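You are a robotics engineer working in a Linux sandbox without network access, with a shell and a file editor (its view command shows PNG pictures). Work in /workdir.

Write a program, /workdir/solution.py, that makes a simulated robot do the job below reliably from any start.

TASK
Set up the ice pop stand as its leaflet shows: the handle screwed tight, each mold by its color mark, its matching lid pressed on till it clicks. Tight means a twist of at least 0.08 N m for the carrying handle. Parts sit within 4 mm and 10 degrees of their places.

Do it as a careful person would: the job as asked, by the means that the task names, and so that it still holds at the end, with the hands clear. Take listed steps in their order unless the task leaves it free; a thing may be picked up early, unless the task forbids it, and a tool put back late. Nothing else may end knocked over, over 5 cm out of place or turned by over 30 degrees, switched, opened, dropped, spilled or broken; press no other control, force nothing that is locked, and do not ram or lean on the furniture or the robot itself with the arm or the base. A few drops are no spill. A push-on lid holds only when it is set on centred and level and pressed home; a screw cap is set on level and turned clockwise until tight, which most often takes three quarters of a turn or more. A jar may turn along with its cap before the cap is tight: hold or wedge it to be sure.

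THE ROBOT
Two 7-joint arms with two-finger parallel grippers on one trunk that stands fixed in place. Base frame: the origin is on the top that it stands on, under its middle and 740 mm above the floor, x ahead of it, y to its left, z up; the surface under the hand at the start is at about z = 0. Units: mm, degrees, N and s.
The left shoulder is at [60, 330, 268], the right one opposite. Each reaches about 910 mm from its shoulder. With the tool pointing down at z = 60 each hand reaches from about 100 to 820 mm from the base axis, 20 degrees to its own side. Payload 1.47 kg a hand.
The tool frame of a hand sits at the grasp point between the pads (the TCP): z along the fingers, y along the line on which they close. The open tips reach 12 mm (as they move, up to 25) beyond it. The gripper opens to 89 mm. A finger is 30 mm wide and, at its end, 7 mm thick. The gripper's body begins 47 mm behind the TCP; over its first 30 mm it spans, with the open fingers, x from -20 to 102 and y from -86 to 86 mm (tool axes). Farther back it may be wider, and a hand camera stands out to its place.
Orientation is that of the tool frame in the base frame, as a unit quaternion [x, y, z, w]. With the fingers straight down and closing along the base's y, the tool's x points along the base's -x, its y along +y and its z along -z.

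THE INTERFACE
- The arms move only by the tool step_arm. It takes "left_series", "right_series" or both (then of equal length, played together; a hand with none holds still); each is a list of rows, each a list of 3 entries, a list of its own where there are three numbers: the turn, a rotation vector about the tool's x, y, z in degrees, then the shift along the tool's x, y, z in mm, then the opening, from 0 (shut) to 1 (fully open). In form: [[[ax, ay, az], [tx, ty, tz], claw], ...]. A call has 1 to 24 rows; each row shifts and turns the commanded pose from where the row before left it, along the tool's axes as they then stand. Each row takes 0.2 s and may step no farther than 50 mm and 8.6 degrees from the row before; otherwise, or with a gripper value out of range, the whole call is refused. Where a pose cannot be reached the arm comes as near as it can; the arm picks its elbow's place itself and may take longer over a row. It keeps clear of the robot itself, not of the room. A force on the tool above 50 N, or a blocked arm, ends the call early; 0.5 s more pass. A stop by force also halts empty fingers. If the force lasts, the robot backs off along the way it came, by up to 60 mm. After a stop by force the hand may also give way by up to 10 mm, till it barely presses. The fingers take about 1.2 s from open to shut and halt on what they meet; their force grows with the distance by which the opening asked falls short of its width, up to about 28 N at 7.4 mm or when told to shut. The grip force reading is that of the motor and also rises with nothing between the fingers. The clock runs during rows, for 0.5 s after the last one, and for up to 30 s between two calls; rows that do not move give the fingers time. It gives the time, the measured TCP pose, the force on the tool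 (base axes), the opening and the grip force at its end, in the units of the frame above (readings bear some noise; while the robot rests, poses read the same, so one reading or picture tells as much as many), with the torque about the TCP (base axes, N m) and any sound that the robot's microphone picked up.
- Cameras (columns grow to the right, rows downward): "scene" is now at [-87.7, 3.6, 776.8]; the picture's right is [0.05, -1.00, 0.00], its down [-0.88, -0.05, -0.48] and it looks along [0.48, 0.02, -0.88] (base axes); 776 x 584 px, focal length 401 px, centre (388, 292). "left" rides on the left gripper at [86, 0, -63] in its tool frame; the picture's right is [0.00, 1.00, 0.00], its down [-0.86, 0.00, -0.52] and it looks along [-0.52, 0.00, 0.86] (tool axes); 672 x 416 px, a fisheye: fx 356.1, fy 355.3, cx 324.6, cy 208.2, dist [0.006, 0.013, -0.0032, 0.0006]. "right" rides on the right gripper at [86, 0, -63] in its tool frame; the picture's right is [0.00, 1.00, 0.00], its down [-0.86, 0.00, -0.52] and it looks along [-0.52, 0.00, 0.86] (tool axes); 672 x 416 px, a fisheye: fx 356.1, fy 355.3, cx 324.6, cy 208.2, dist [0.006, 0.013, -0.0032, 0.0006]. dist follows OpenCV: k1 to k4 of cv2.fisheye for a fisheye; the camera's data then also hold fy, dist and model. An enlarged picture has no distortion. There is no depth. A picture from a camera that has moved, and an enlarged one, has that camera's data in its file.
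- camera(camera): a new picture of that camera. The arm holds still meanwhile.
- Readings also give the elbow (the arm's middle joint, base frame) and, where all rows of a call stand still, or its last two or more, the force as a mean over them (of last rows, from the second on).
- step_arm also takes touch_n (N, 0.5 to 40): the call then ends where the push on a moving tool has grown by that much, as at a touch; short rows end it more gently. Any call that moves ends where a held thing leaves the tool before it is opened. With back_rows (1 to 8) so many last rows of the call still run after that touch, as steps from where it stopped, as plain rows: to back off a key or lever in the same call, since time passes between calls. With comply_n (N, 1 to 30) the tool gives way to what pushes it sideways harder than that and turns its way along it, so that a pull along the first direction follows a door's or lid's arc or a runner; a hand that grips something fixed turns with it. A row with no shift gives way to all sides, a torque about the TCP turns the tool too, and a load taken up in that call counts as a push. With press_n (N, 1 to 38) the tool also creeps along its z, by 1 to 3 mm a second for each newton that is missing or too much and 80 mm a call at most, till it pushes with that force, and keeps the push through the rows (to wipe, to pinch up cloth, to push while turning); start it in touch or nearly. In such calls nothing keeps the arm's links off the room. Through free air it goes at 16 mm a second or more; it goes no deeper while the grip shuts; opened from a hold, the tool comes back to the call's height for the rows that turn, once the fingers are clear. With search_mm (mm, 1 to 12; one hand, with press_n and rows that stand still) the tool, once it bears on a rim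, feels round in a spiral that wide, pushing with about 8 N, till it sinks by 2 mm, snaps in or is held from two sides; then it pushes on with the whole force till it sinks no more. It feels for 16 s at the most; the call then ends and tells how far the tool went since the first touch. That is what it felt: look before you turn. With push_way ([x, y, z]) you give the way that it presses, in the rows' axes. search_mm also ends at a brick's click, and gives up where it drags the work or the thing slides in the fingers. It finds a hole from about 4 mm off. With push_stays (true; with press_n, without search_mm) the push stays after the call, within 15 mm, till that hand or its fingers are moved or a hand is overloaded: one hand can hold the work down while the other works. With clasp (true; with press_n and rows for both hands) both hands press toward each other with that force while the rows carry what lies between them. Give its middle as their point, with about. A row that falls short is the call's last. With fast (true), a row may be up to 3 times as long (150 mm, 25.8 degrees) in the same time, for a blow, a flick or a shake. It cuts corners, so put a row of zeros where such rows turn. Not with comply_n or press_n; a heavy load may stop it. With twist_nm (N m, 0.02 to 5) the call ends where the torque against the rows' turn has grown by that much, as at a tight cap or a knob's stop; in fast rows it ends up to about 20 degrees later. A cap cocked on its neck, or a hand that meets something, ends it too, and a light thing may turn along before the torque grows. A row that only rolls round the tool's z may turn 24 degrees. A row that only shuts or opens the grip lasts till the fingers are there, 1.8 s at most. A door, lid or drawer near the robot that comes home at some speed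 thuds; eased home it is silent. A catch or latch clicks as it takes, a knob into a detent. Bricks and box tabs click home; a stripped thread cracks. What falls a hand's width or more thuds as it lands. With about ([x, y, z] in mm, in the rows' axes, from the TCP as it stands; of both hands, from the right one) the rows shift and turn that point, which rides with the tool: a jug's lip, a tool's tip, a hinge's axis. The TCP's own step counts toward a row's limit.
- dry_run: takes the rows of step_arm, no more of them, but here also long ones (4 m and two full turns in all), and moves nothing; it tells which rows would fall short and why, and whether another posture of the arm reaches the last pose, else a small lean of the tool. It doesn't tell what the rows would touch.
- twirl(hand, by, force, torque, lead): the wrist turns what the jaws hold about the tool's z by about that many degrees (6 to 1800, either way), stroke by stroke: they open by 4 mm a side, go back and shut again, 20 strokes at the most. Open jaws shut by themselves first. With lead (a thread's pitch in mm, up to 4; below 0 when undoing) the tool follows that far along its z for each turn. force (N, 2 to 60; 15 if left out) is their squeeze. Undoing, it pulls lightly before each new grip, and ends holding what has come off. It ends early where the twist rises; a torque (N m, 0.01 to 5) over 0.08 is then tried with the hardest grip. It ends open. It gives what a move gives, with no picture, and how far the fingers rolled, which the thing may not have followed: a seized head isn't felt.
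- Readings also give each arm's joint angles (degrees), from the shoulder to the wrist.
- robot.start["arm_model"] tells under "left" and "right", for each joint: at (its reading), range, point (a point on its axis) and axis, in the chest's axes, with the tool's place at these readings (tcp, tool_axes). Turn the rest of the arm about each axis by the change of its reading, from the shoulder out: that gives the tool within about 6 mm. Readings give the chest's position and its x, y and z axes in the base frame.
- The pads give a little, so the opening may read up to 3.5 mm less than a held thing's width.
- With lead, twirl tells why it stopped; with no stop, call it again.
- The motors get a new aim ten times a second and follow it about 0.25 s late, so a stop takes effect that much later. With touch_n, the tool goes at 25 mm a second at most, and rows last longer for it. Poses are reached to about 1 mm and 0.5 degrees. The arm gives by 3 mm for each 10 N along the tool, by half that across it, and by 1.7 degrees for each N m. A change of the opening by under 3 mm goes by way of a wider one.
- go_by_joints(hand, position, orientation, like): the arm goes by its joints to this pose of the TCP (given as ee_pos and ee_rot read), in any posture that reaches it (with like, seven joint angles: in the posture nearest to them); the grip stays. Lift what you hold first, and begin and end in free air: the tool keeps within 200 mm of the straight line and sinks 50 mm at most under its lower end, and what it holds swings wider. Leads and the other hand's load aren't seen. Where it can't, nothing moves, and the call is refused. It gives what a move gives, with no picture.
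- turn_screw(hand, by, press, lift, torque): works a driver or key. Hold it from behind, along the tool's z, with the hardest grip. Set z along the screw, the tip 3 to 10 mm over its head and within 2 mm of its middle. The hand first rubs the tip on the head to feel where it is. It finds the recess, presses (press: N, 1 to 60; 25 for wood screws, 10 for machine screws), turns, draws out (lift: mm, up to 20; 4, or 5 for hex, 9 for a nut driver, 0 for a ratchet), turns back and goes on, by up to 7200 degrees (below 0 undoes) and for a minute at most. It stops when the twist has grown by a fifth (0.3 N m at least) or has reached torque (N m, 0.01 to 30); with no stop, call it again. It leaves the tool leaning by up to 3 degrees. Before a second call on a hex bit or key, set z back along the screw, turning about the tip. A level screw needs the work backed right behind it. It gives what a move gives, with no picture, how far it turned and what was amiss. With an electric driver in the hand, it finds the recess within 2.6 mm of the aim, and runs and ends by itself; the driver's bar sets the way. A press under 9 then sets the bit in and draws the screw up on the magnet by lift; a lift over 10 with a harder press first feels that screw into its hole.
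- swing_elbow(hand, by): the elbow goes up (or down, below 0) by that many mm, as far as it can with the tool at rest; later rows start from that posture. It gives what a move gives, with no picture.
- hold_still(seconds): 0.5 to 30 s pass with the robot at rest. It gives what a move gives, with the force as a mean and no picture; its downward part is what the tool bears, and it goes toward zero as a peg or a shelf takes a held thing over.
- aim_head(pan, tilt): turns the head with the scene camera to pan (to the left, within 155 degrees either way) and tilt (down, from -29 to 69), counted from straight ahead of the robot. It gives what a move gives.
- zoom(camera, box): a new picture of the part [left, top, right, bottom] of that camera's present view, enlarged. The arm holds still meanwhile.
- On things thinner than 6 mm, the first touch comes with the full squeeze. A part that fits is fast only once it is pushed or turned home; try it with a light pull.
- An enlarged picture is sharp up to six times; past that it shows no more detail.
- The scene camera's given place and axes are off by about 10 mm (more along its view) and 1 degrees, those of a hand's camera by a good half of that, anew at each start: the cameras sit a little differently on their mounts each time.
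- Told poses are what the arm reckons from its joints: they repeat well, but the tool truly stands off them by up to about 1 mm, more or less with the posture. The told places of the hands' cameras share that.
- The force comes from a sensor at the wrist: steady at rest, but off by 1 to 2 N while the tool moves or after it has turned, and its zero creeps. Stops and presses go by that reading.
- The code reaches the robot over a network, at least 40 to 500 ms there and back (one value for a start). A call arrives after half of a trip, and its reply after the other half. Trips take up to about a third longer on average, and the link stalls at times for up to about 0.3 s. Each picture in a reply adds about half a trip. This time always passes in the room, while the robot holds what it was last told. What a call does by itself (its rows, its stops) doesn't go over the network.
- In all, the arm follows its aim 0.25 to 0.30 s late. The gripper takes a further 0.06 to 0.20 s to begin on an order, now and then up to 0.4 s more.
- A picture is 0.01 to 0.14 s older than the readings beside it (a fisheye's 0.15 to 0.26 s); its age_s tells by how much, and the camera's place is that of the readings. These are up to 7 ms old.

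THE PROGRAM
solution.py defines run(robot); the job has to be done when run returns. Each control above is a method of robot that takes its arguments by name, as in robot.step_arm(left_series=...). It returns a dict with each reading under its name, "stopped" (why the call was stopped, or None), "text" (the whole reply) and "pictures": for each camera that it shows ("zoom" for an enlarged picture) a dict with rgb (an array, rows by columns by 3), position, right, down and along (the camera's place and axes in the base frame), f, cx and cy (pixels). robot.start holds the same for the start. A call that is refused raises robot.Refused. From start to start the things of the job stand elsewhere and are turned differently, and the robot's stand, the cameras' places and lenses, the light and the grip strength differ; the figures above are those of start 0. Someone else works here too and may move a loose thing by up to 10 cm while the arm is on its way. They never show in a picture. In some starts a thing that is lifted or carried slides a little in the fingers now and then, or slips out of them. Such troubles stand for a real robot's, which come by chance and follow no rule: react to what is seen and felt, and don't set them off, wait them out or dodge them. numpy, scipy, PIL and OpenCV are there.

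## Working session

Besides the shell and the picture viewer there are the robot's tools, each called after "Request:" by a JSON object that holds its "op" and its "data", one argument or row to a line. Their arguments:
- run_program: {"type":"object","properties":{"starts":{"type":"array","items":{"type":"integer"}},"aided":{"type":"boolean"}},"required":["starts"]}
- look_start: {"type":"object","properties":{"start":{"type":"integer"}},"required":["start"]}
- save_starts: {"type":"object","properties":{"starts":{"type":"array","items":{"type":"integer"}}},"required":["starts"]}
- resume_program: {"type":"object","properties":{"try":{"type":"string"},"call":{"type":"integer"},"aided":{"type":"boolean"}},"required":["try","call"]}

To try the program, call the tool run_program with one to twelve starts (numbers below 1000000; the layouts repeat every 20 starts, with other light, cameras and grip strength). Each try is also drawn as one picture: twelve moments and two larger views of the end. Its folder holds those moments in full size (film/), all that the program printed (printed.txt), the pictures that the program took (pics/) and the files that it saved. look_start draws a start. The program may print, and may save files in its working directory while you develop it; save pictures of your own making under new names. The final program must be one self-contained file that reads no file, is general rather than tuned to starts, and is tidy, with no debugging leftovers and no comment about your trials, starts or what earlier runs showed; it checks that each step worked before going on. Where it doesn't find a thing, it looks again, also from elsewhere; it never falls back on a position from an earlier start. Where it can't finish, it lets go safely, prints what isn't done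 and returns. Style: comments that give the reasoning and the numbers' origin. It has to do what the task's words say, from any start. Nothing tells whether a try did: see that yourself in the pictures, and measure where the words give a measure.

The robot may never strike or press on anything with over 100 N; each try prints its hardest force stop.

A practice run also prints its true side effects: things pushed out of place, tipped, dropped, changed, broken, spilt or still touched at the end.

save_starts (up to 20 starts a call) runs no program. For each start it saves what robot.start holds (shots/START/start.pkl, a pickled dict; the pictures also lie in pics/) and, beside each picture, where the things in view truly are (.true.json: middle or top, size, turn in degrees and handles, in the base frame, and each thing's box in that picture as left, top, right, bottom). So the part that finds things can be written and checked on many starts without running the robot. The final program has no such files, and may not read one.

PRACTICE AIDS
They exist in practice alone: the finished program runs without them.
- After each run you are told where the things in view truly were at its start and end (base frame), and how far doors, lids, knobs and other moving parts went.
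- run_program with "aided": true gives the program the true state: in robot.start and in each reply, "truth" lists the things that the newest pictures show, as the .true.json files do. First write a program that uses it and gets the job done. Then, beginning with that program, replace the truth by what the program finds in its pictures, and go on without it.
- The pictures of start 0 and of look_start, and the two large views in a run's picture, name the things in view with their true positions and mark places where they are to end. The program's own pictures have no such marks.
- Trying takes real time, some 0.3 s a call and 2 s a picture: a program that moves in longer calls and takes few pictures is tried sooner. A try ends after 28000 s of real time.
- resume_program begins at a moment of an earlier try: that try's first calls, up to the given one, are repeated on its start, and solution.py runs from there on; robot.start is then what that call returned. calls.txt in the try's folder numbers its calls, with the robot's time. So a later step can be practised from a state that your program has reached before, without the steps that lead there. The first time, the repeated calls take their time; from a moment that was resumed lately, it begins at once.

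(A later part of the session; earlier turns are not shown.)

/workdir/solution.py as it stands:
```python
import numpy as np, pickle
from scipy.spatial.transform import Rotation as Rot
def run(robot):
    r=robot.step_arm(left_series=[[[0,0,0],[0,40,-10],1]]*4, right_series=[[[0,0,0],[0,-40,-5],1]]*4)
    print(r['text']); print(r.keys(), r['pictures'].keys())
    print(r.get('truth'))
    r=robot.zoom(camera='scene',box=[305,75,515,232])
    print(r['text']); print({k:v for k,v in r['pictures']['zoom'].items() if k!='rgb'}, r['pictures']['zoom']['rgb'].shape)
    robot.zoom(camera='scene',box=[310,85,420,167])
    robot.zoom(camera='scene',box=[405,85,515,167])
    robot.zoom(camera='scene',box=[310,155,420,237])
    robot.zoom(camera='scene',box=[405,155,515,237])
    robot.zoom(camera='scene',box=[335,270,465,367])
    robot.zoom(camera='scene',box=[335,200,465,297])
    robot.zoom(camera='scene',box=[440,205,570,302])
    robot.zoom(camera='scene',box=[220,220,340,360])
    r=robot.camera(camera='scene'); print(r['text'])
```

```bash
cd /workdir; ls -R runs/002_start0; cat runs/002_start0/calls.txt; cut -c1-300 runs/002_start0/printed.txt | head -60
```

```text
runs/002_start0:
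calls.txt
film
film.png
pics
printed.txt
solution.py

runs/002_start0/film:
00_0s.png
01_0s.png
02_0s.png
03_3s.png
04_3s.png
05_3s.png
06_3s.png
07_3s.png
08_3s.png
09_3s.png
10_3s.png
11_3s.png

runs/002_start0/pics:
000_left.json
000_left.png
000_right.json
000_right.png
000_scene.json
000_scene.png
002_zoom.json
002_zoom.png
003_zoom.json
003_zoom.png
004_zoom.json
004_zoom.png
005_zoom.json
005_zoom.png
006_zoom.json
006_zoom.png
007_zoom.json
007_zoom.png
008_zoom.json
008_zoom.png
009_zoom.json
009_zoom.png
010_zoom.json
010_zoom.png
011_scene.json
011_scene.png
1 1.6 s step_arm
2 1.6 s zoom
3 1.8 s zoom
4 1.9 s zoom
5 2.0 s zoom
6 2.2 s zoom
7 2.3 s zoom
8 2.4 s zoom
9 2.6 s zoom
10 2.7 s zoom
11 2.8 s camera
t: 1.6
left_ee_pos: [428.7, 333.6, 311.0]
left_ee_rot: [-0.001, 1.0, -0.001, 0.001]
left_wrist_force: [0.0, -0.1, 0.2]
left_ft_torque: [0.01, -0.01, 0.01]
left_grip_width: 88.7
left_grip_force: 0.2
left_joint angles: [30.7, -24.3, -25.6, 124.4, -10.4, 77.9, -170.6]
left_elbow: [4.9, 389.0, 555.0]
right_ee_pos: [359.0, -316.0, 364.1]
right_ee_rot: [0.0, 1.0, 0.001, 0.001]
right_wrist_force: [0.3, 0.3, -0.2]
right_ft_torque: [-0.03, 0.04, 0.0]
right_grip_width: 88.7
right_grip_force: 0.1
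right_joint angles: [50.2, -42.3, -30.0, 124.2, -19.6, 93.7, -154.3]
right_elbow: [-23.8, -472.0, 515.0]
left joints allow a turn about the tool's z of: [60.0, -360.0]
right joints allow a turn about the tool's z of: [360.0, -80.0]
chest position: [-0.1, -0.2, 268.0]
chest axes: [[1.0, 0.0, 0.0], [0.0, 1.0, 0.0], [0.0, 0.0, 1.0]]
head pan, tilt: [2.9, 61.3]
dict_keys(['stopped', 'text', 't', 'left_ee_pos', 'left_ee_rot', 'left_wrist_force', 'left_ft_torque', 'left_grip_width', 'left_grip_force', 'left_joint angles', 'left_elbow', 'right_ee_pos', 'right_ee_rot', 'right_wrist_force', 'right_ft_torque', 'right_grip_width', 'right_grip_force', 'right_joint
[{'name': 'pop stand', 'centre': [240.0, -3.0, 25.0], 'size': [210.0, 120.0, 49.0], 'yaw': -94.0, 'tilt': 0, 'foot_top_z': [0.0, 49.0]}, {'name': 'pop mold', 'centre': [218.0, 197.0, 21.0], 'size': [46.0, 24.0, 85.0], 'yaw': -86.0, 'tilt': 89, 'foot_top_z': [8.0, 34.0]}, {'name': 'pop mold', 'centre
3.70 times; it has an f, cx and cy of its own
{'position': array([-87.8,   3.7, 776.8]), 'right': array([ 0.0513, -0.9987,  0.    ]), 'down': array([-0.8761, -0.045 , -0.4799]), 'along': array([ 0.4793,  0.0246, -0.8773]), 'f': 1482.9, 'cx': 306.7, 'cy': 803.8, 'age_s': 0.047} (584, 776, 3)
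taken
```

View /workdir/runs/002_start0/pics/002_zoom.png

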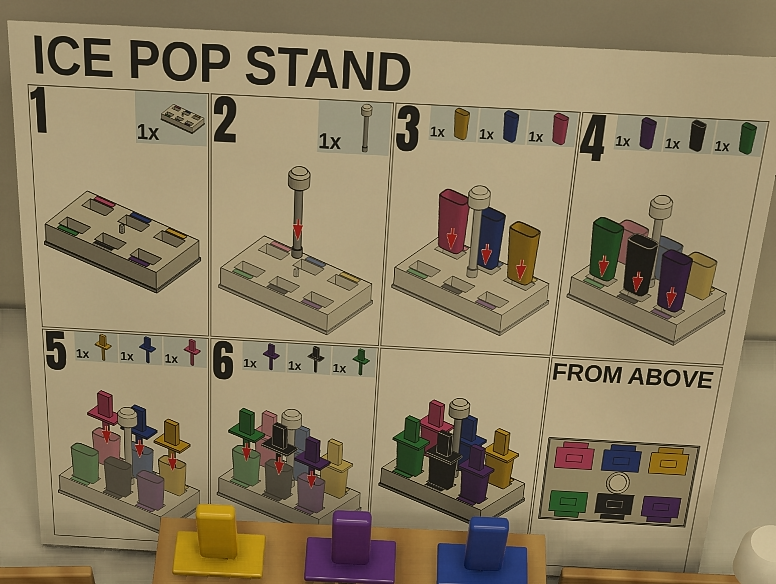

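View /workdir/runs/002_start0/pics/007_zoom.png

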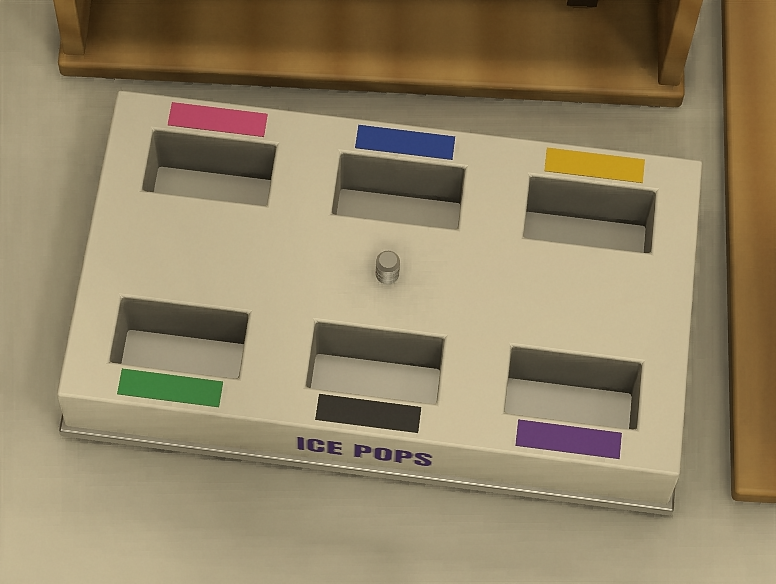

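View /workdir/runs/002_start0/pics/008_zoom.png

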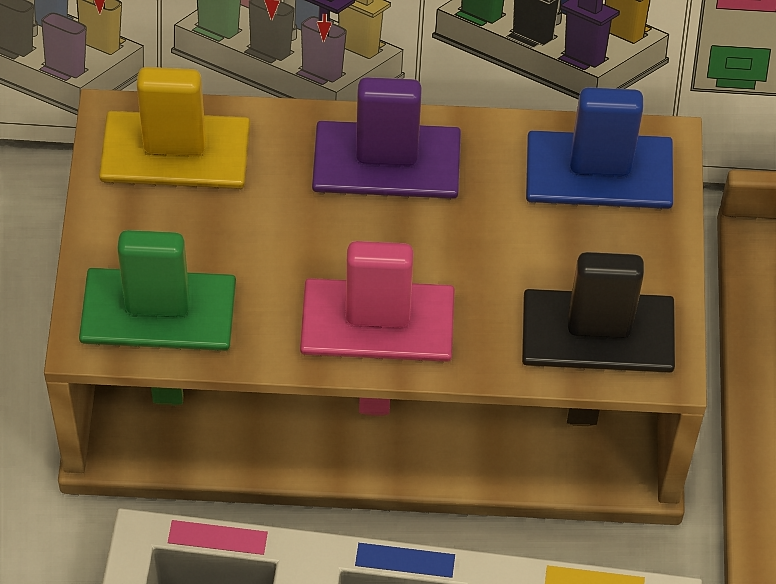

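View /workdir/runs/002_start0/pics/009_zoom.png

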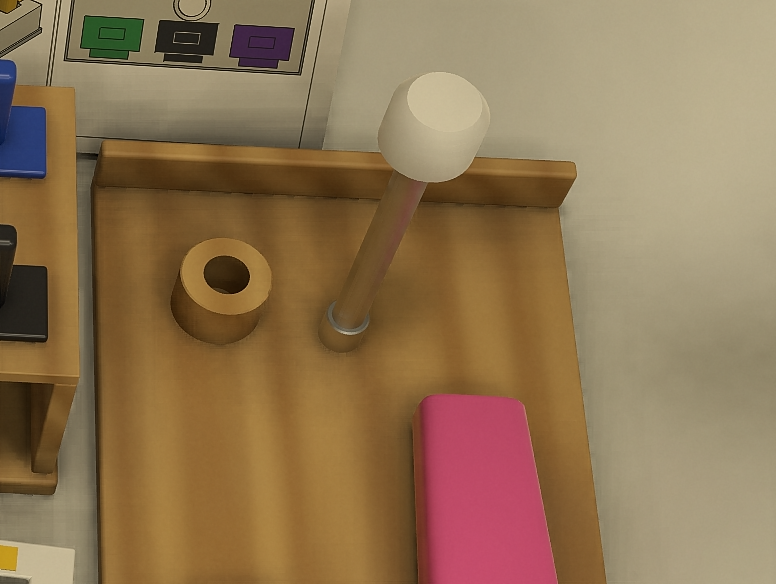

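View /workdir/runs/002_start0/film.png

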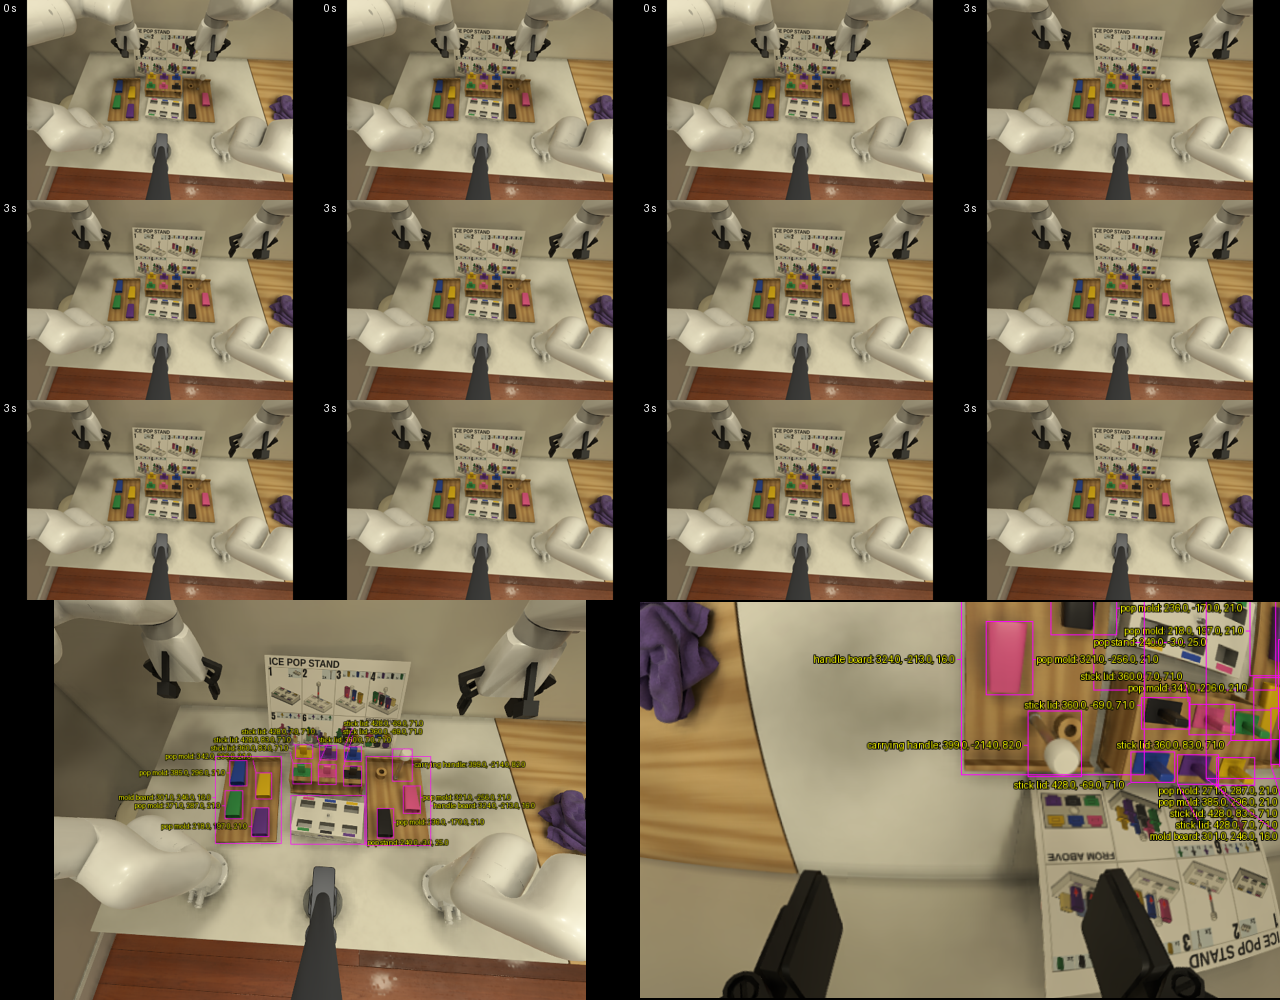

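```bash
mkdir -p /workdir/dev && cd /workdir && cat > dev/xlib.py <<'E'
import numpy as np, pickle, cv2, json, time
from scipy.spatial.transform import Rotation as Rot
np.set_printoptions(precision=2, suppress=True, linewidth=200)
def rot(axis, deg):
    v=np.zeros(3); v['xyz'.index(axis)]=np.radians(deg); return Rot.from_rotvec(v).as_matrix()
def frame(R=None,p=(0,0,0)):
    T=np.eye(4)
    if R is not None: T[:3,:3]=R
    T[:3,3]=p; return T
DOWN=np.diag([-1.,1,-1])
def down(p,yaw=0,tilt=0,roll=0):
    # tilt>0: gripper leans toward its camera side
    return frame(rot('z',yaw)@rot('y',-tilt)@rot('x',roll)@DOWN,p)
class X:
    def __init__(s,robot):
        s.robot=robot; s.last=dict(robot.start); s.claw={'left':1.,'right':1.}; s.log=[]
    def call(s,name,**kw):
        r=getattr(s.robot,name)(**kw)
        s.last.update(r); return r
    def pose(s,h):
        return frame(Rot.from_quat(s.last[h+'_ee_rot']).as_matrix(),s.last[h+'_ee_pos'])
    def rows(s,h,goals,mm=40,deg=8,n=None):
        T=s.pose(h); out=[]
        for G in goals:
            rv=Rot.from_matrix(T[:3,:3].T@G[:3,:3]).as_rotvec(); d=G[:3,3]-T[:3,3]
            k=n or max(1,int(np.ceil(max(np.linalg.norm(d)/mm,np.degrees(np.linalg.norm(rv))/deg))))
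            for i in range(k):
                R=T[:3,:3]@Rot.from_rotvec(rv*i/k).as_matrix()
                out.append([np.degrees(rv/k).tolist(),(R.T@d/k).tolist(),s.claw[h]])
            T=G
        return out
    def move(s,h,*goals,mm=40,deg=8,quiet=False,**kw):
        rows=s.rows(h,goals,mm,deg)
        for i in range(0,len(rows),24):
            r=s.call('step_arm',**{h+'_series':rows[i:i+24]},**kw)
            if r['stopped']: break
        E=np.linalg.inv(goals[-1])@s.pose(h)
        if not quiet: print(h,'t',r['t'],'pos',r[h+'_ee_pos'],'err',E[:3,3],np.degrees(Rot.from_matrix(E[:3,:3]).as_rotvec()),'F',r[h+'_wrist_force'],'q',r[h+'_joint angles'],'w',r[h+'_grip_width'],r['stopped'] or '')
        return r
    def grip(s,h,c,n=1):
        s.claw[h]=c
        r=s.call('step_arm',**{h+'_series':[[[0,0,0],[0,0,0],c]]*n})
        print(h,'grip',c,'t',r['t'],r[h+'_grip_width'],r[h+'_grip_force'],r[h+'_wrist_force'],r[h+'_ee_pos'],r['stopped'] or ''); return r
    def shot(s,cam,box=None,tag=''):
        r=s.robot.zoom(camera=cam,box=[int(b) for b in box]) if box is not None else s.robot.camera(camera=cam)
        p=dict(r['pictures']['zoom' if box is not None else cam]); p['cam']=cam; p['tag']=tag
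        p['left']=s.pose('left'); p['right_T']=s.pose('right'); p['truth']=r.get('truth'); p['w']=(s.last['left_grip_width'],s.last['right_grip_width'])
        s.log.append(p); return p
    def save(s,name='log.pkl'):
        pickle.dump(s.log,open(name,'wb'))
def proj(p,P):
    P=np.atleast_2d(P)-p['position']; x,y,z=P@p['right'],P@p['down'],P@p['along']
    if p.get('model')=='fisheye':
        r=np.hypot(x,y)+1e-12; th=np.arctan2(r,z); k=p['dist']; t2=th*th
        d=th*(1+t2*(k[0]+t2*(k[1]+t2*(k[2]+t2*k[3]))))/r
        return np.c_[p['cx']+p['f']*x*d,p['cy']+p['fy']*y*d]
    return np.c_[p['cx']+p['f']*x/z,p['cy']+p['f']*y/z]
def unproj(p,uv,z):
    uv=np.atleast_2d(np.array(uv,float)); x=(uv[:,0]-p['cx'])/p['f']; y=(uv[:,1]-p['cy'])/p.get('fy',p['f']); w=np.ones_like(x)
    if p.get('model')=='fisheye':
        d=np.hypot(x,y)+1e-12; th=d.copy(); k=p['dist']
        for _ in range(8):
            t2=th*th; th=d/(1+t2*(k[0]+t2*(k[1]+t2*(k[2]+t2*k[3]))))
        x,y,w=x/d*np.sin(th),y/d*np.sin(th),np.cos(th)
    D=np.outer(x,p['right'])+np.outer(y,p['down'])+np.outer(w,p['along'])
    return p['position']+D*((z-p['position'][2])/D[:,2])[:,None]
E
cat > dev/e1.py <<'E'
def run(robot):
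    x=X(robot); sc=robot.start['pictures']['scene']
    x.move('left',down([400,330,330]))
    x.call('aim_head',pan=0,tilt=45)
    sc=x.shot('scene')
    # show the right gripper square-on to the scene camera
    c=np.array([330,-40,360.]); v=c-sc['position']; el=np.degrees(np.arctan2(-v[2],v[0]))
    print(el)
    def show(tag):
        T=x.pose('right'); u=proj(sc,T[:3,3]+T[:3,:3]@[20,0,-70])[0]
        x.shot('scene',[u[0]-110,u[1]-83,u[0]+110,u[1]+83],tag)
    # tool z horizontal along +y, closing axis along the view
    z=np.array([0,1,0.]); y=v/np.linalg.norm(v); y=y-z*(y@z); y/=np.linalg.norm(y)
    x.move('right',down([380,-200,360],-90))
    x.move('right',down([380,-200,360],0))
    x.move('right',down([380,-200,360],90))
    print(x.last['text'])
    R=np.c_[np.cross(-y,z),-y,z]
    if R[2,0]<0: R=np.c_[np.cross(y,z),y,z]
    x.move('right',frame(R,[330,60,360]))
    show('side open'); x.shot('right')
    x.grip('right',0.52); show('side 46'); x.shot('right')
    x.grip('right',0.); show('side shut'); x.shot('right')
    x.move('right',frame(R@rot('z',90),[330,60,360])); show('front shut')
    x.grip('right',0.25); show('front 22'); x.shot('right')
    x.grip('right',0.52); show('front 46')
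    x.grip('right',1); show('front open')
    x.shot('scene')
    x.save()
E
cat dev/xlib.py dev/e1.py > solution.py
```

```text
(no output)
```

Request:
{"op": "run_program", "data": {
  "starts": [0]
}}

```text
start 0: the program ran to its end; ended at 24 s after 25 calls; force stops 0; side effects: none; picture: runs/003_start0/film.png
truly, at the start (base frame, mm): pop stand middle [240.0, -3.0, 25.0], turned -94.0 degrees; pop mold middle [218.0, 197.0, 21.0], turned -86.0 degrees; pop mold middle [342.0, 206.0, 21.0], turned -86.0 degrees; pop mold middle [271.0, 287.0, 21.0], turned -86.0 degrees; pop mold middle [385.0, 296.0, 21.0], turned -86.0 degrees; pop mold middle [236.0, -170.0, 21.0], turned -90.0 degrees; pop mold middle [321.0, -256.0, 21.0], turned -90.0 degrees; stick lid middle [360.0, 83.0, 71.0], turned -90.0 degrees; stick lid middle [360.0, 7.0, 71.0], turned -90.0 degrees; stick lid middle [360.0, -69.0, 71.0], turned -90.0 degrees; stick lid middle [428.0, 83.0, 71.0], turned -90.0 degrees; stick lid middle [428.0, 7.0, 71.0], turned -90.0 degrees; stick lid middle [428.0, -69.0, 71.0], turned -90.0 degrees; carrying handle middle [399.0, -214.0, 82.0], turned 177.0 degrees; lid rack middle [399.0, 7.0, 40.0], turned -90.0 degrees; ice pop leaflet middle [579.0, -4.0, 133.0], turned -91.0 degrees
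truly, at the end (base frame, mm): pop stand middle [240.0, -3.0, 25.0], turned -94.0 degrees; pop mold middle [218.0, 197.0, 21.0], turned -86.0 degrees; pop mold middle [342.0, 206.0, 21.0], turned -86.0 degrees; pop mold middle [271.0, 287.0, 21.0], turned -86.0 degrees; pop mold middle [385.0, 296.0, 21.0], turned -86.0 degrees; pop mold middle [236.0, -170.0, 21.0], turned -90.0 degrees; pop mold middle [321.0, -256.0, 21.0], turned -90.0 degrees; stick lid middle [360.0, 83.0, 71.0], turned -90.0 degrees; stick lid middle [360.0, 7.0, 71.0], turned -90.0 degrees; stick lid middle [360.0, -69.0, 71.0], turned -90.0 degrees; stick lid middle [428.0, 83.0, 71.0], turned -90.0 degrees; stick lid middle [428.0, 7.0, 71.0], turned -90.0 degrees; stick lid middle [428.0, -69.0, 71.0], turned -90.0 degrees; carrying handle middle [399.0, -214.0, 82.0], turned 177.0 degrees; mold board middle [301.0, 246.0, 16.0], turned -86.0 degrees; handle board middle [324.0, -213.0, 16.0], turned -90.0 degrees
left t 1.8 pos [399.6, 330.3, 330.0] err [0.4 0.3 0. ] [ 0.11 -0.11 -0.11] F [0.1, -0.5, 0.0] q [31.0, -30.3, -23.6, 125.7, -11.6, 82.5, -168.1] w 88.7 
47.90159638516835
right t 6.2 pos [379.7, -200.4, 360.0] err [-0.4 -0.3  0. ] [-0.08  0.08  0.32] F [0.0, 0.5, 0.6] q [37.1, -26.2, -11.4, 119.8, -4.9, 85.8, -62.4] w 88.7 
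right t 9.2 pos [380.0, -200.1, 359.6] err [ 0.  -0.1  0.4] [-0.11  0.11 -0.11] F [0.3, 0.0, 0.1] q [56.4, -28.8, -25.4, 119.3, -11.8, 87.3, -145.7] w 88.7 
right t 12.9 pos [379.2, -201.4, 360.3] err [ 1.4  0.8 -0.3] [0.24 0.08 0.08] F [-0.2, -0.3, -0.9] q [151.5, -91.7, -30.2, 109.8, -62.5, 145.5, -175.1] w 88.7 
t: 12.9
left_ee_pos: [400.1, 329.7, 330.1]
left_ee_rot: [0.0, 1.0, 0.0, 0.001]
left_wrist_force: [0.2, -0.2, -0.1]
left_ft_torque: [0.02, 0.02, 0.01]
left_grip_width: 88.7
left_grip_force: 0.0
left_joint angles: [31.0, -30.2, -23.5, 125.6, -11.6, 82.5, -168.0]
left_elbow: [-20.0, 401.9, 545.0]
right_ee_pos: [379.2, -201.4, 360.3]
right_ee_rot: [-0.707, 0.708, -0.002, 0.001]
right_wrist_force: [-0.2, -0.3, -0.9]
right_ft_torque: [0.05, -0.06, -0.02]
right_grip_width: 88.7
right_grip_force: 0.1
right_joint angles: [151.5, -91.7, -30.2, 109.8, -62.5, 145.5, -175.1]
right_elbow: [331.0, -446.9, 304.8]
right joints allow a turn about the tool's z of: [360.0, 0.0]
chest position: [-0.1, -0.2, 268.0]
chest axes: [[1.0, 0.0, 0.0], [0.0, 1.0, 0.0], [0.0, 0.0, 1.0]]
head pan, tilt: [0.1, 44.9]
right t 14.7 pos [376.4, -182.1, 360.0] err [  34.43   31.11 -242.1 ] [-92.18  40.55  92.1 ] F [0.0, -0.3, -0.9] q [166.7, -99.4, -18.7, 114.1, -71.9, 155.8, -175.3] w 88.7 
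right grip 0.52 t 16.5 46.1 0.1 [0.0, -0.2, -0.9] [376.4, -182.2, 360.1] 
right grip 0.0 t 18.4 0.0 18.4 [-0.2, -0.5, -0.7] [376.4, -182.2, 360.1] 
right t 19.4 pos [375.1, -178.3, 359.9] err [  30.31  -33.4  -238.3 ] [-31.26  80.34  22.51] F [0.0, -0.5, -0.8] q [168.1, -100.3, -17.5, 114.8, -72.8, 156.2, -175.3] w 0.0 
right grip 0.25 t 21.0 21.9 0.0 [0.0, -0.4, -0.8] [375.2, -178.3, 359.8] 
right grip 0.52 t 22.4 46.1 0.1 [-0.1, -0.4, -0.8] [375.2, -178.3, 359.8] 
right grip 1 t 24.1 88.7 0.1 [0.0, -0.4, -0.8] [375.2, -178.3, 359.8]
```

```bash
cd /workdir && cat >> dev/xlib.py <<'E'
class Kin:
    def __init__(s,start,h):
        m=start['arm_model'][h]; C=np.array(start['chest axes']).T; c=np.array(start['chest position'])
        s.q0=np.radians(m['at']); s.lim=np.radians(m['range'])
        s.pt=np.array(m['point'])@C.T+c; s.ax=np.array(m['axis'])@C.T; s.ax/=np.linalg.norm(s.ax,axis=1)[:,None]
        s.T0=frame(Rot.from_matrix(C@np.array(m['tool_axes']).T).as_matrix(),C@np.array(m['tcp'])+c)
    def fk(s,q):
        R=np.eye(3); t=np.zeros(3); P=np.zeros((7,3)); A=np.zeros((7,3))
        for i in range(7):
            P[i]=R@s.pt[i]+t; A[i]=R@s.ax[i]
            Ri=cv2.Rodrigues(s.ax[i]*(q[i]-s.q0[i]))[0]
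            t=t+R@(s.pt[i]-Ri@s.pt[i]); R=R@Ri
        return frame(R@s.T0[:3,:3],R@s.T0[:3,3]+t),P,A
    def ik(s,G,q,it=60):
        q=q.copy()
        for _ in range(it):
            T,P,A=s.fk(q); e=np.r_[(G[:3,3]-T[:3,3])/300,cv2.Rodrigues(G[:3,:3]@T[:3,:3].T)[0].ravel()]
            if np.abs(e).max()<2e-4: return q,True
            J=np.r_[np.cross(A,T[:3,3]-P).T/300,A.T]
            dq=J.T@np.linalg.solve(J@J.T+1e-3*np.eye(6),e); dq*=min(1,0.3/np.abs(dq).max())
            q=np.clip(q+dq,s.lim[:,0],s.lim[:,1])
        return q,False
E
cat > dev/e1.py <<'E'
def run(robot):
    x=X(robot); sc=robot.start['pictures']['scene']
    K=Kin(robot.start,'right')
    x.move('left',down([400,330,330]))
    x.call('aim_head',pan=0,tilt=45)
    sc=x.shot('scene')
    c=np.array([330,-40,360.]); v=c-sc['position']; el=np.degrees(np.arctan2(-v[2],v[0]))
    def show(tag):
        T=x.pose('right'); u=proj(sc,T[:3,3]+T[:3,:3]@[20,0,-70])[0]
        x.shot('scene',[u[0]-110,u[1]-83,u[0]+110,u[1]+83],tag)
        print(tag,K.fk(np.radians(x.last['right_joint angles']))[0][:3,3]-T[:3,3])
    z=np.array([0,1,0.]); y=v/np.linalg.norm(v); y=y-z*(y@z); y/=np.linalg.norm(y)
    x.move('right',down([380,-200,360],-90))
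    x.move('right',down([380,-200,360],-180))
    x.move('right',down([380,-200,360],-270))
    R=np.c_[np.cross(-y,z),-y,z]
    if R[2,0]<0: R=np.c_[np.cross(y,z),y,z]
    x.move('right',down([380,-200,360],-180))
    x.move('right',down([380,-200,360],-90))
    x.move('right',frame(R,[330,60,360]))
    show('side open'); x.shot('right')
    x.grip('right',0.52); show('side 46'); x.shot('right')
    x.grip('right',0.); show('side shut'); x.shot('right')
    x.move('right',frame(R@rot('z',90),[330,60,360])); show('front shut')
    x.grip('right',0.25); show('front 22'); x.shot('right')
    x.grip('right',0.52); show('front 46')
    x.grip('right',1); show('front open')
    x.shot('scene')
    x.save()
E
cat dev/xlib.py dev/e1.py > solution.py
```

```text
(no output)
```

Request:
{"op": "run_program", "data": {
  "starts": [0]
}}

```text
start 0: the program ran to its end; ended at 33 s after 27 calls; force stops 0; side effects: none; picture: runs/004_start0/film.png
truly, at the start (base frame, mm): pop stand middle [240.0, -3.0, 25.0], turned -94.0 degrees; pop mold middle [218.0, 197.0, 21.0], turned -86.0 degrees; pop mold middle [342.0, 206.0, 21.0], turned -86.0 degrees; pop mold middle [271.0, 287.0, 21.0], turned -86.0 degrees; pop mold middle [385.0, 296.0, 21.0], turned -86.0 degrees; pop mold middle [236.0, -170.0, 21.0], turned -90.0 degrees; pop mold middle [321.0, -256.0, 21.0], turned -90.0 degrees; stick lid middle [360.0, 83.0, 71.0], turned -90.0 degrees; stick lid middle [360.0, 7.0, 71.0], turned -90.0 degrees; stick lid middle [360.0, -69.0, 71.0], turned -90.0 degrees; stick lid middle [428.0, 83.0, 71.0], turned -90.0 degrees; stick lid middle [428.0, 7.0, 71.0], turned -90.0 degrees; stick lid middle [428.0, -69.0, 71.0], turned -90.0 degrees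; carrying handle middle [399.0, -214.0, 82.0], turned 177.0 degrees; lid rack middle [399.0, 7.0, 40.0], turned -90.0 degrees; ice pop leaflet middle [579.0, -4.0, 133.0], turned -91.0 degrees
truly, at the end (base frame, mm): pop stand middle [240.0, -3.0, 25.0], turned -94.0 degrees; pop mold middle [218.0, 197.0, 21.0], turned -86.0 degrees; pop mold middle [342.0, 206.0, 21.0], turned -86.0 degrees; pop mold middle [271.0, 287.0, 21.0], turned -86.0 degrees; pop mold middle [385.0, 296.0, 21.0], turned -86.0 degrees; pop mold middle [236.0, -170.0, 21.0], turned -90.0 degrees; pop mold middle [321.0, -256.0, 21.0], turned -90.0 degrees; stick lid middle [360.0, 83.0, 71.0], turned -90.0 degrees; stick lid middle [360.0, 7.0, 71.0], turned -90.0 degrees; stick lid middle [360.0, -69.0, 71.0], turned -90.0 degrees; stick lid middle [428.0, 83.0, 71.0], turned -90.0 degrees; stick lid middle [428.0, 7.0, 71.0], turned -90.0 degrees; stick lid middle [428.0, -69.0, 71.0], turned -90.0 degrees; carrying handle middle [399.0, -214.0, 82.0], turned 177.0 degrees; lid rack middle [399.0, 7.0, 40.0], turned -90.0 degrees; mold board middle [301.0, 246.0, 16.0], turned -86.0 degrees
left t 1.8 pos [399.6, 330.3, 330.0] err [0.4 0.3 0. ] [ 0.11 -0.11 -0.11] F [0.1, -0.5, 0.0] q [31.0, -30.3, -23.6, 125.7, -11.6, 82.5, -168.1] w 88.7 
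right t 6.2 pos [379.7, -200.4, 360.0] err [-0.4 -0.3  0. ] [-0.08  0.08  0.32] F [0.0, 0.5, 0.6] q [37.1, -26.2, -11.4, 119.8, -4.9, 85.8, -62.4] w 88.7 
right t 9.2 pos [379.4, -200.4, 360.3] err [-0.6  0.4 -0.3] [-0.    0.11 -0.34] F [0.5, 0.4, 1.0] q [20.7, -25.5, 1.0, 119.8, 0.4, 85.7, 21.4] w 88.7 
right t 12.2 pos [381.0, -199.8, 359.4] err [-0.2 -1.   0.6] [-0.08 -0.08  0.16] F [-0.1, 0.1, 0.6] q [2.5, -26.3, 14.8, 119.5, 6.6, 86.1, 105.5] w 88.7 
right t 15.1 pos [379.2, -199.8, 359.9] err [-0.8 -0.2  0.1] [-0.11 -0.    0.  ] F [0.2, 0.8, 1.0] q [20.8, -25.4, 1.1, 119.7, 0.3, 85.8, 21.8] w 88.7 
right t 18.1 pos [380.1, -200.3, 359.5] err [-0.3  0.1  0.5] [ 0.   -0.16 -0.16] F [0.4, 0.3, 0.5] q [36.8, -25.9, -11.1, 119.6, -4.9, 85.9, -63.0] w 88.7 
right t 21.3 pos [330.8, 59.9, 361.2] err [ 1.4  -0.35 -0.1 ] [-0.09  0.23  0.08] F [0.3, 0.4, 0.5] q [58.2, -23.7, -21.6, 148.8, 109.8, 55.3, -87.8] w 88.7 
side open [ 0.25 -0.33 -0.14]
right grip 0.52 t 23.0 46.1 0.2 [0.2, 0.6, 0.5] [330.7, 59.9, 361.0] 
side 46 [ 0.05 -0.19  0.36]
right grip 0.0 t 24.8 0.0 18.6 [0.3, 0.5, 0.5] [330.7, 59.9, 360.9] 
side shut [ 0.05 -0.19  0.46]
right t 28.1 pos [329.8, 60.1, 359.8] err [0.01 0.28 0.1 ] [ 0.22 -0.1  -0.17] F [-0.2, 0.6, 0.4] q [65.3, -24.8, -27.8, 148.8, 109.4, 53.0, 0.4] w 0.0 
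front shut [ 0.23 -0.26 -0.08]
right grip 0.25 t 29.6 21.9 0.1 [-0.3, 0.8, 0.6] [330.1, 60.0, 359.8] 
front 22 [-0.36 -0.03  0.24]
right grip 0.52 t 31.1 46.1 0.1 [-0.4, 0.6, 0.5] [330.1, 60.0, 359.8] 
front 46 [-0.36 -0.03  0.24]
right grip 1 t 32.6 88.7 0.1 [-0.4, 0.8, 0.6] [330.1, 60.0, 359.8] 
front open [-0.36 -0.03  0.24]
```

```bash
cd /workdir && ls runs/004_start0 && cat > dev/rect.py <<'E'
import sys; sys.path.insert(0,'/workdir/dev')
from xlib import *
def rect(p,O,U,V,ur,vr,s=3,grid=20,gain=1.0):
    u=np.arange(ur[0],ur[1],1/s); v=np.arange(vr[0],vr[1],1/s); uu,vv=np.meshgrid(u,v)
    P=np.array(O)+uu.reshape(-1,1)*np.array(U)+vv.reshape(-1,1)*np.array(V)
    m=proj(p,P).reshape(len(v),len(u),2).astype(np.float32)-0.5*0
    im=cv2.remap(np.ascontiguousarray(p['rgb'][:,:,::-1]),m[...,0],m[...,1],cv2.INTER_LINEAR)
    im=(255*(im/255.)**(1/gain)).astype(np.uint8)
    if grid:
        ov=im.copy()
        for a in range(int(np.ceil(ur[0]/grid))*grid,int(ur[1]),grid):
            X_=int((a-ur[0])*s); cv2.line(ov,(X_,0),(X_,im.shape[0]),(0,0,255) if a==0 else (255,255,0),1); cv2.putText(im,str(a),(X_+1,10),0,.35,(0,255,255))
        for a in range(int(np.ceil(vr[0]/grid))*grid,int(vr[1]),grid):
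            Y=int((a-vr[0])*s); cv2.line(ov,(0,Y),(im.shape[1],Y),(0,0,255) if a==0 else (255,255,0),1); cv2.putText(im,str(a),(1,Y-1),0,.35,(0,255,255))
        im=cv2.addWeighted(im,.65,ov,.35,0)
    return im
E
python3 - <<'E'
import sys; sys.path.insert(0,'/workdir/dev')
from rect import *
L=pickle.load(open('runs/004_start0/log.pkl','rb'))
ims=[];ims2=[]
for p in L:
    T=p['right_T']
    if p['tag'].startswith('side'): ims.append(rect(p,T[:3,3],T[:3,0],T[:3,2],(-60,120),(-220,45),2.8,gain=1.6))
    if p['tag'].startswith('front'): ims2.append(rect(p,T[:3,3],T[:3,1],T[:3,2],(-95,95),(-130,45),3.5,gain=1.6))
cv2.imwrite('pics/a.png',np.hstack(ims)); cv2.imwrite('pics/b.png',np.vstack([np.hstack(ims2[:2]),np.hstack(ims2[2:])]))
E
```

```text
calls.txt
film
film.png
log.pkl
pics
printed.txt
solution.py
```

View /workdir/pics/a.png

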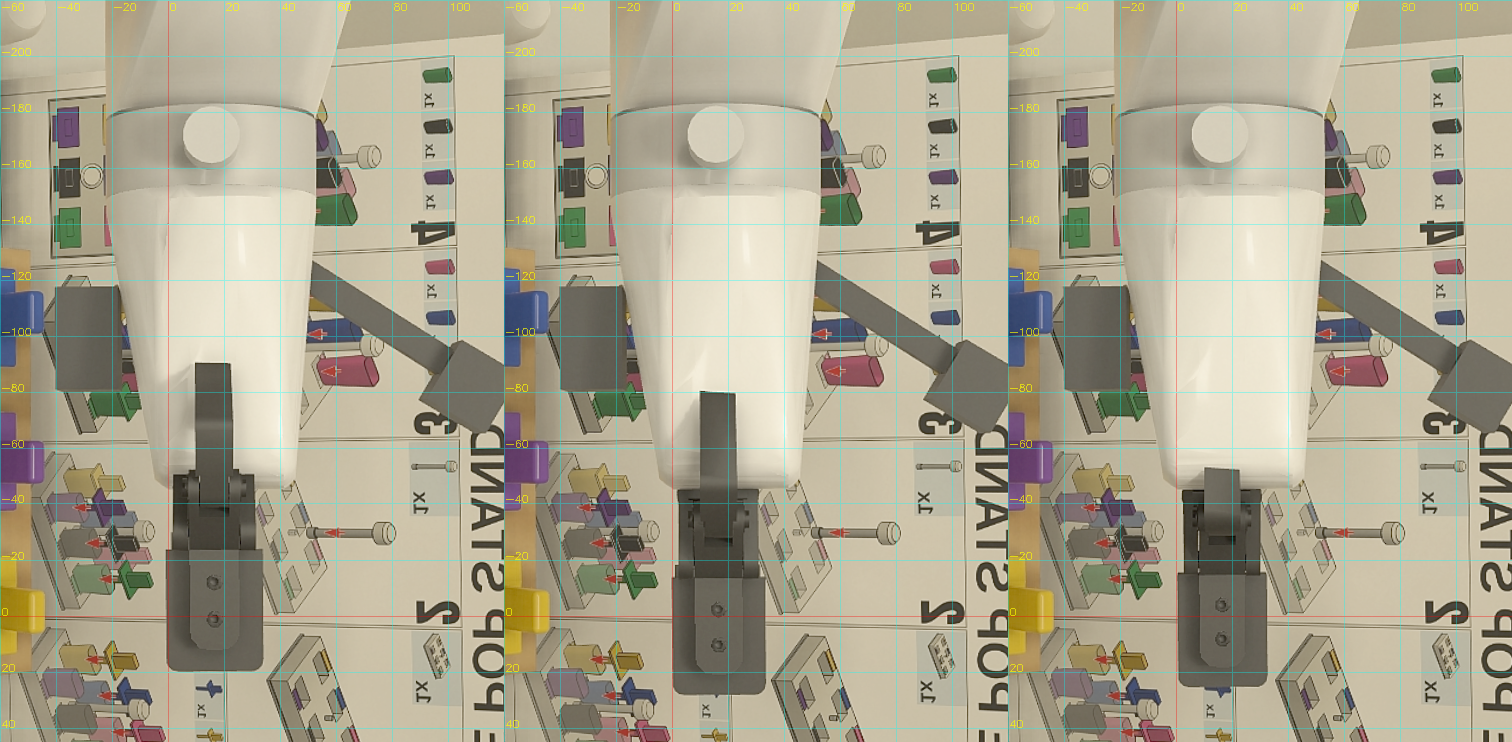

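View /workdir/pics/b.png

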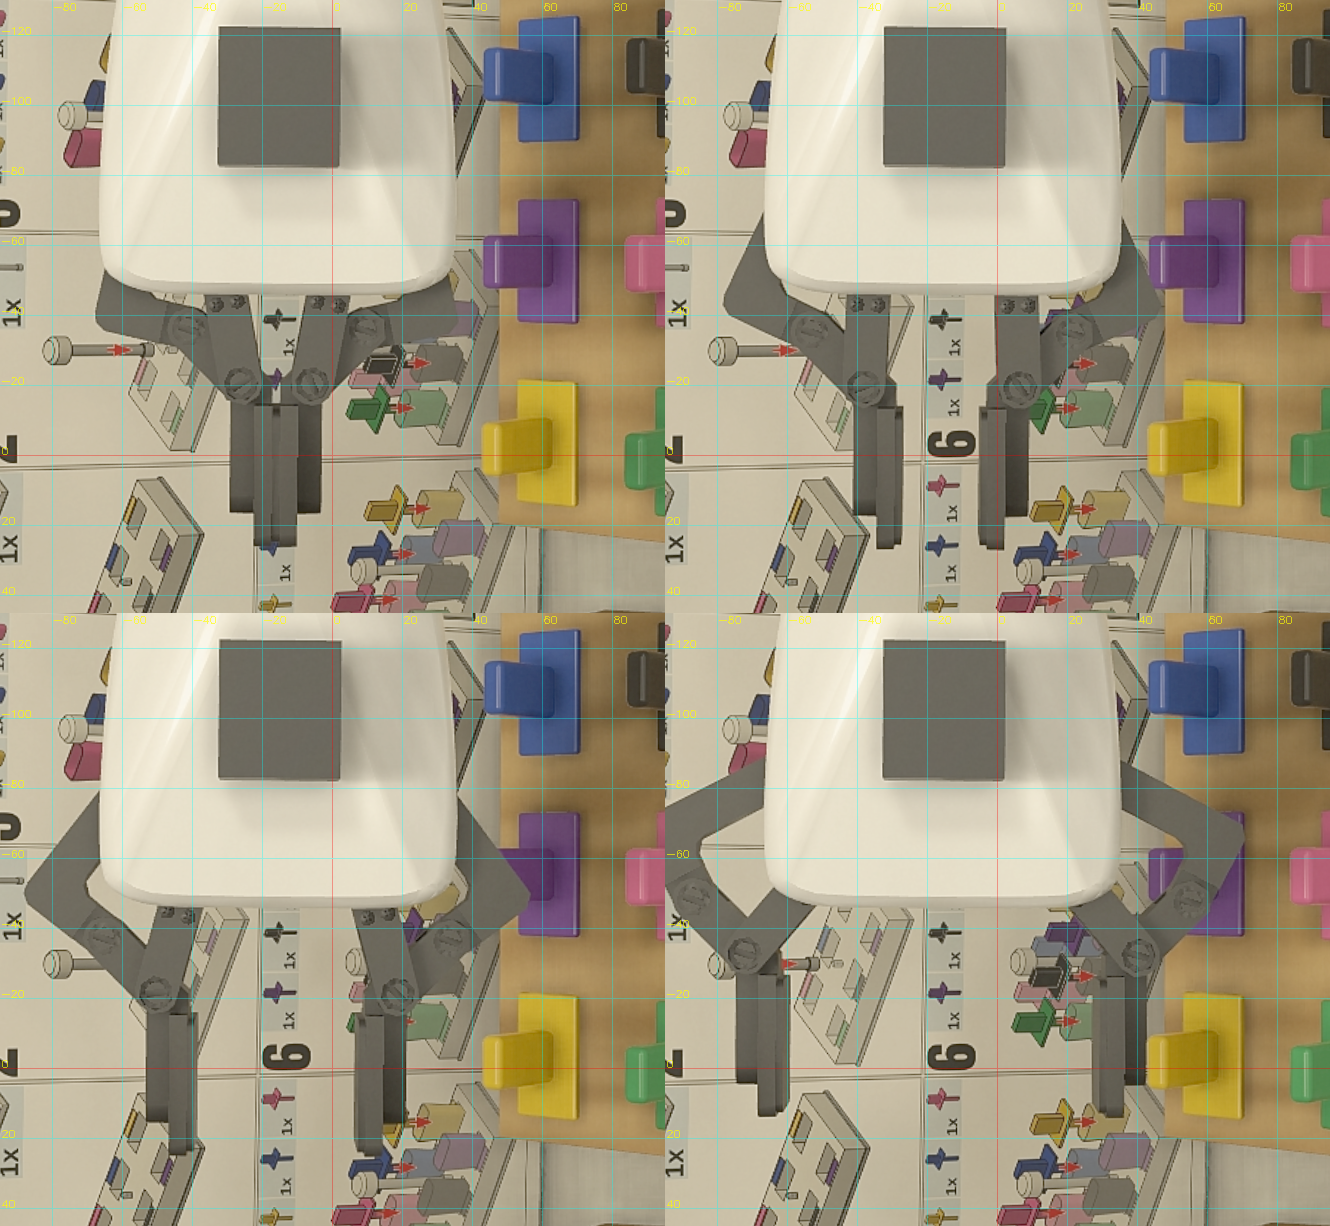

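```bash
cd /workdir
cat >> dev/xlib.py <<'E'
CAM=np.array([86,0,-63.])
def look(P,yaw,obl,dist):
    # camera axis obl degrees from the vertical, through P
    T=down([0,0,0],yaw,obl-31.2); a=T[:3,:3]@[-0.518,0,0.8554]
    T[:3,3]=np.array(P)-a*dist-T[:3,:3]@CAM; return T
def zoomat(x,cam,P,half,tag=''):
    h=cam; T=x.pose(h); s=x.robot.start['pictures'][h]; T0=frame(Rot.from_quat(x.robot.start[h+'_ee_rot']).as_matrix(),x.robot.start[h+'_ee_pos'])
    Pl=(T0@np.linalg.inv(T)@np.r_[P,1])[:3]; u=proj(s,Pl)[0]
    b=[u[0]-half,u[1]-half*0.62,u[0]+half,u[1]+half*0.62]
    return x.shot(cam,b,tag)
E
cat > dev/e2.py <<'E'
def run(robot):
    x=X(robot); tr=robot.start['truth']
    S=np.array([t for t in tr if t['name']=='pop stand'][0]['centre']); S[2]=37
    x.move('left',down([400,330,330]))
    x.move('right',down([330,-100,300]))
    for yaw,obl,d in [(0,0,260),(0,31,260),(-90,10,260),(-90,35,260),(-180,30,300),(-180,0,300),(-135,0,240),(-90,50,230)]:
        x.move('right',look(S,yaw,obl,d)); x.shot('right',tag='stand')
        p=zoomat(x,'right',S,60,'stud')
    print({k:v for k,v in p.items() if k not in('rgb','truth')})
    x.move('right',down([330,-200,300],-90))
    x.move('right',down([330,-200,300],0))
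    M=[286,-170,21]
    x.move('right',look(M,0,0,200)); x.shot('right',tag='mold'); zoomat(x,'right',M,150,'moldz')
    x.move('right',look(M,0,50,230)); x.shot('right',tag='mold'); zoomat(x,'right',[245,-170,21],70,'moldz')
    H=np.array([t for t in tr if t['name']=='carrying handle'][0]['centre'])
    x.move('right',look(H,0,60,330)); x.shot('right',tag='handle'); zoomat(x,'right',H,150,'hz');zoomat(x,'right',H+[0,0,55],56,'hz');zoomat(x,'right',H-[0,0,60],56,'hz')
    x.save()
E
cat dev/xlib.py dev/e2.py > solution.py
```

```text
(no output)
```

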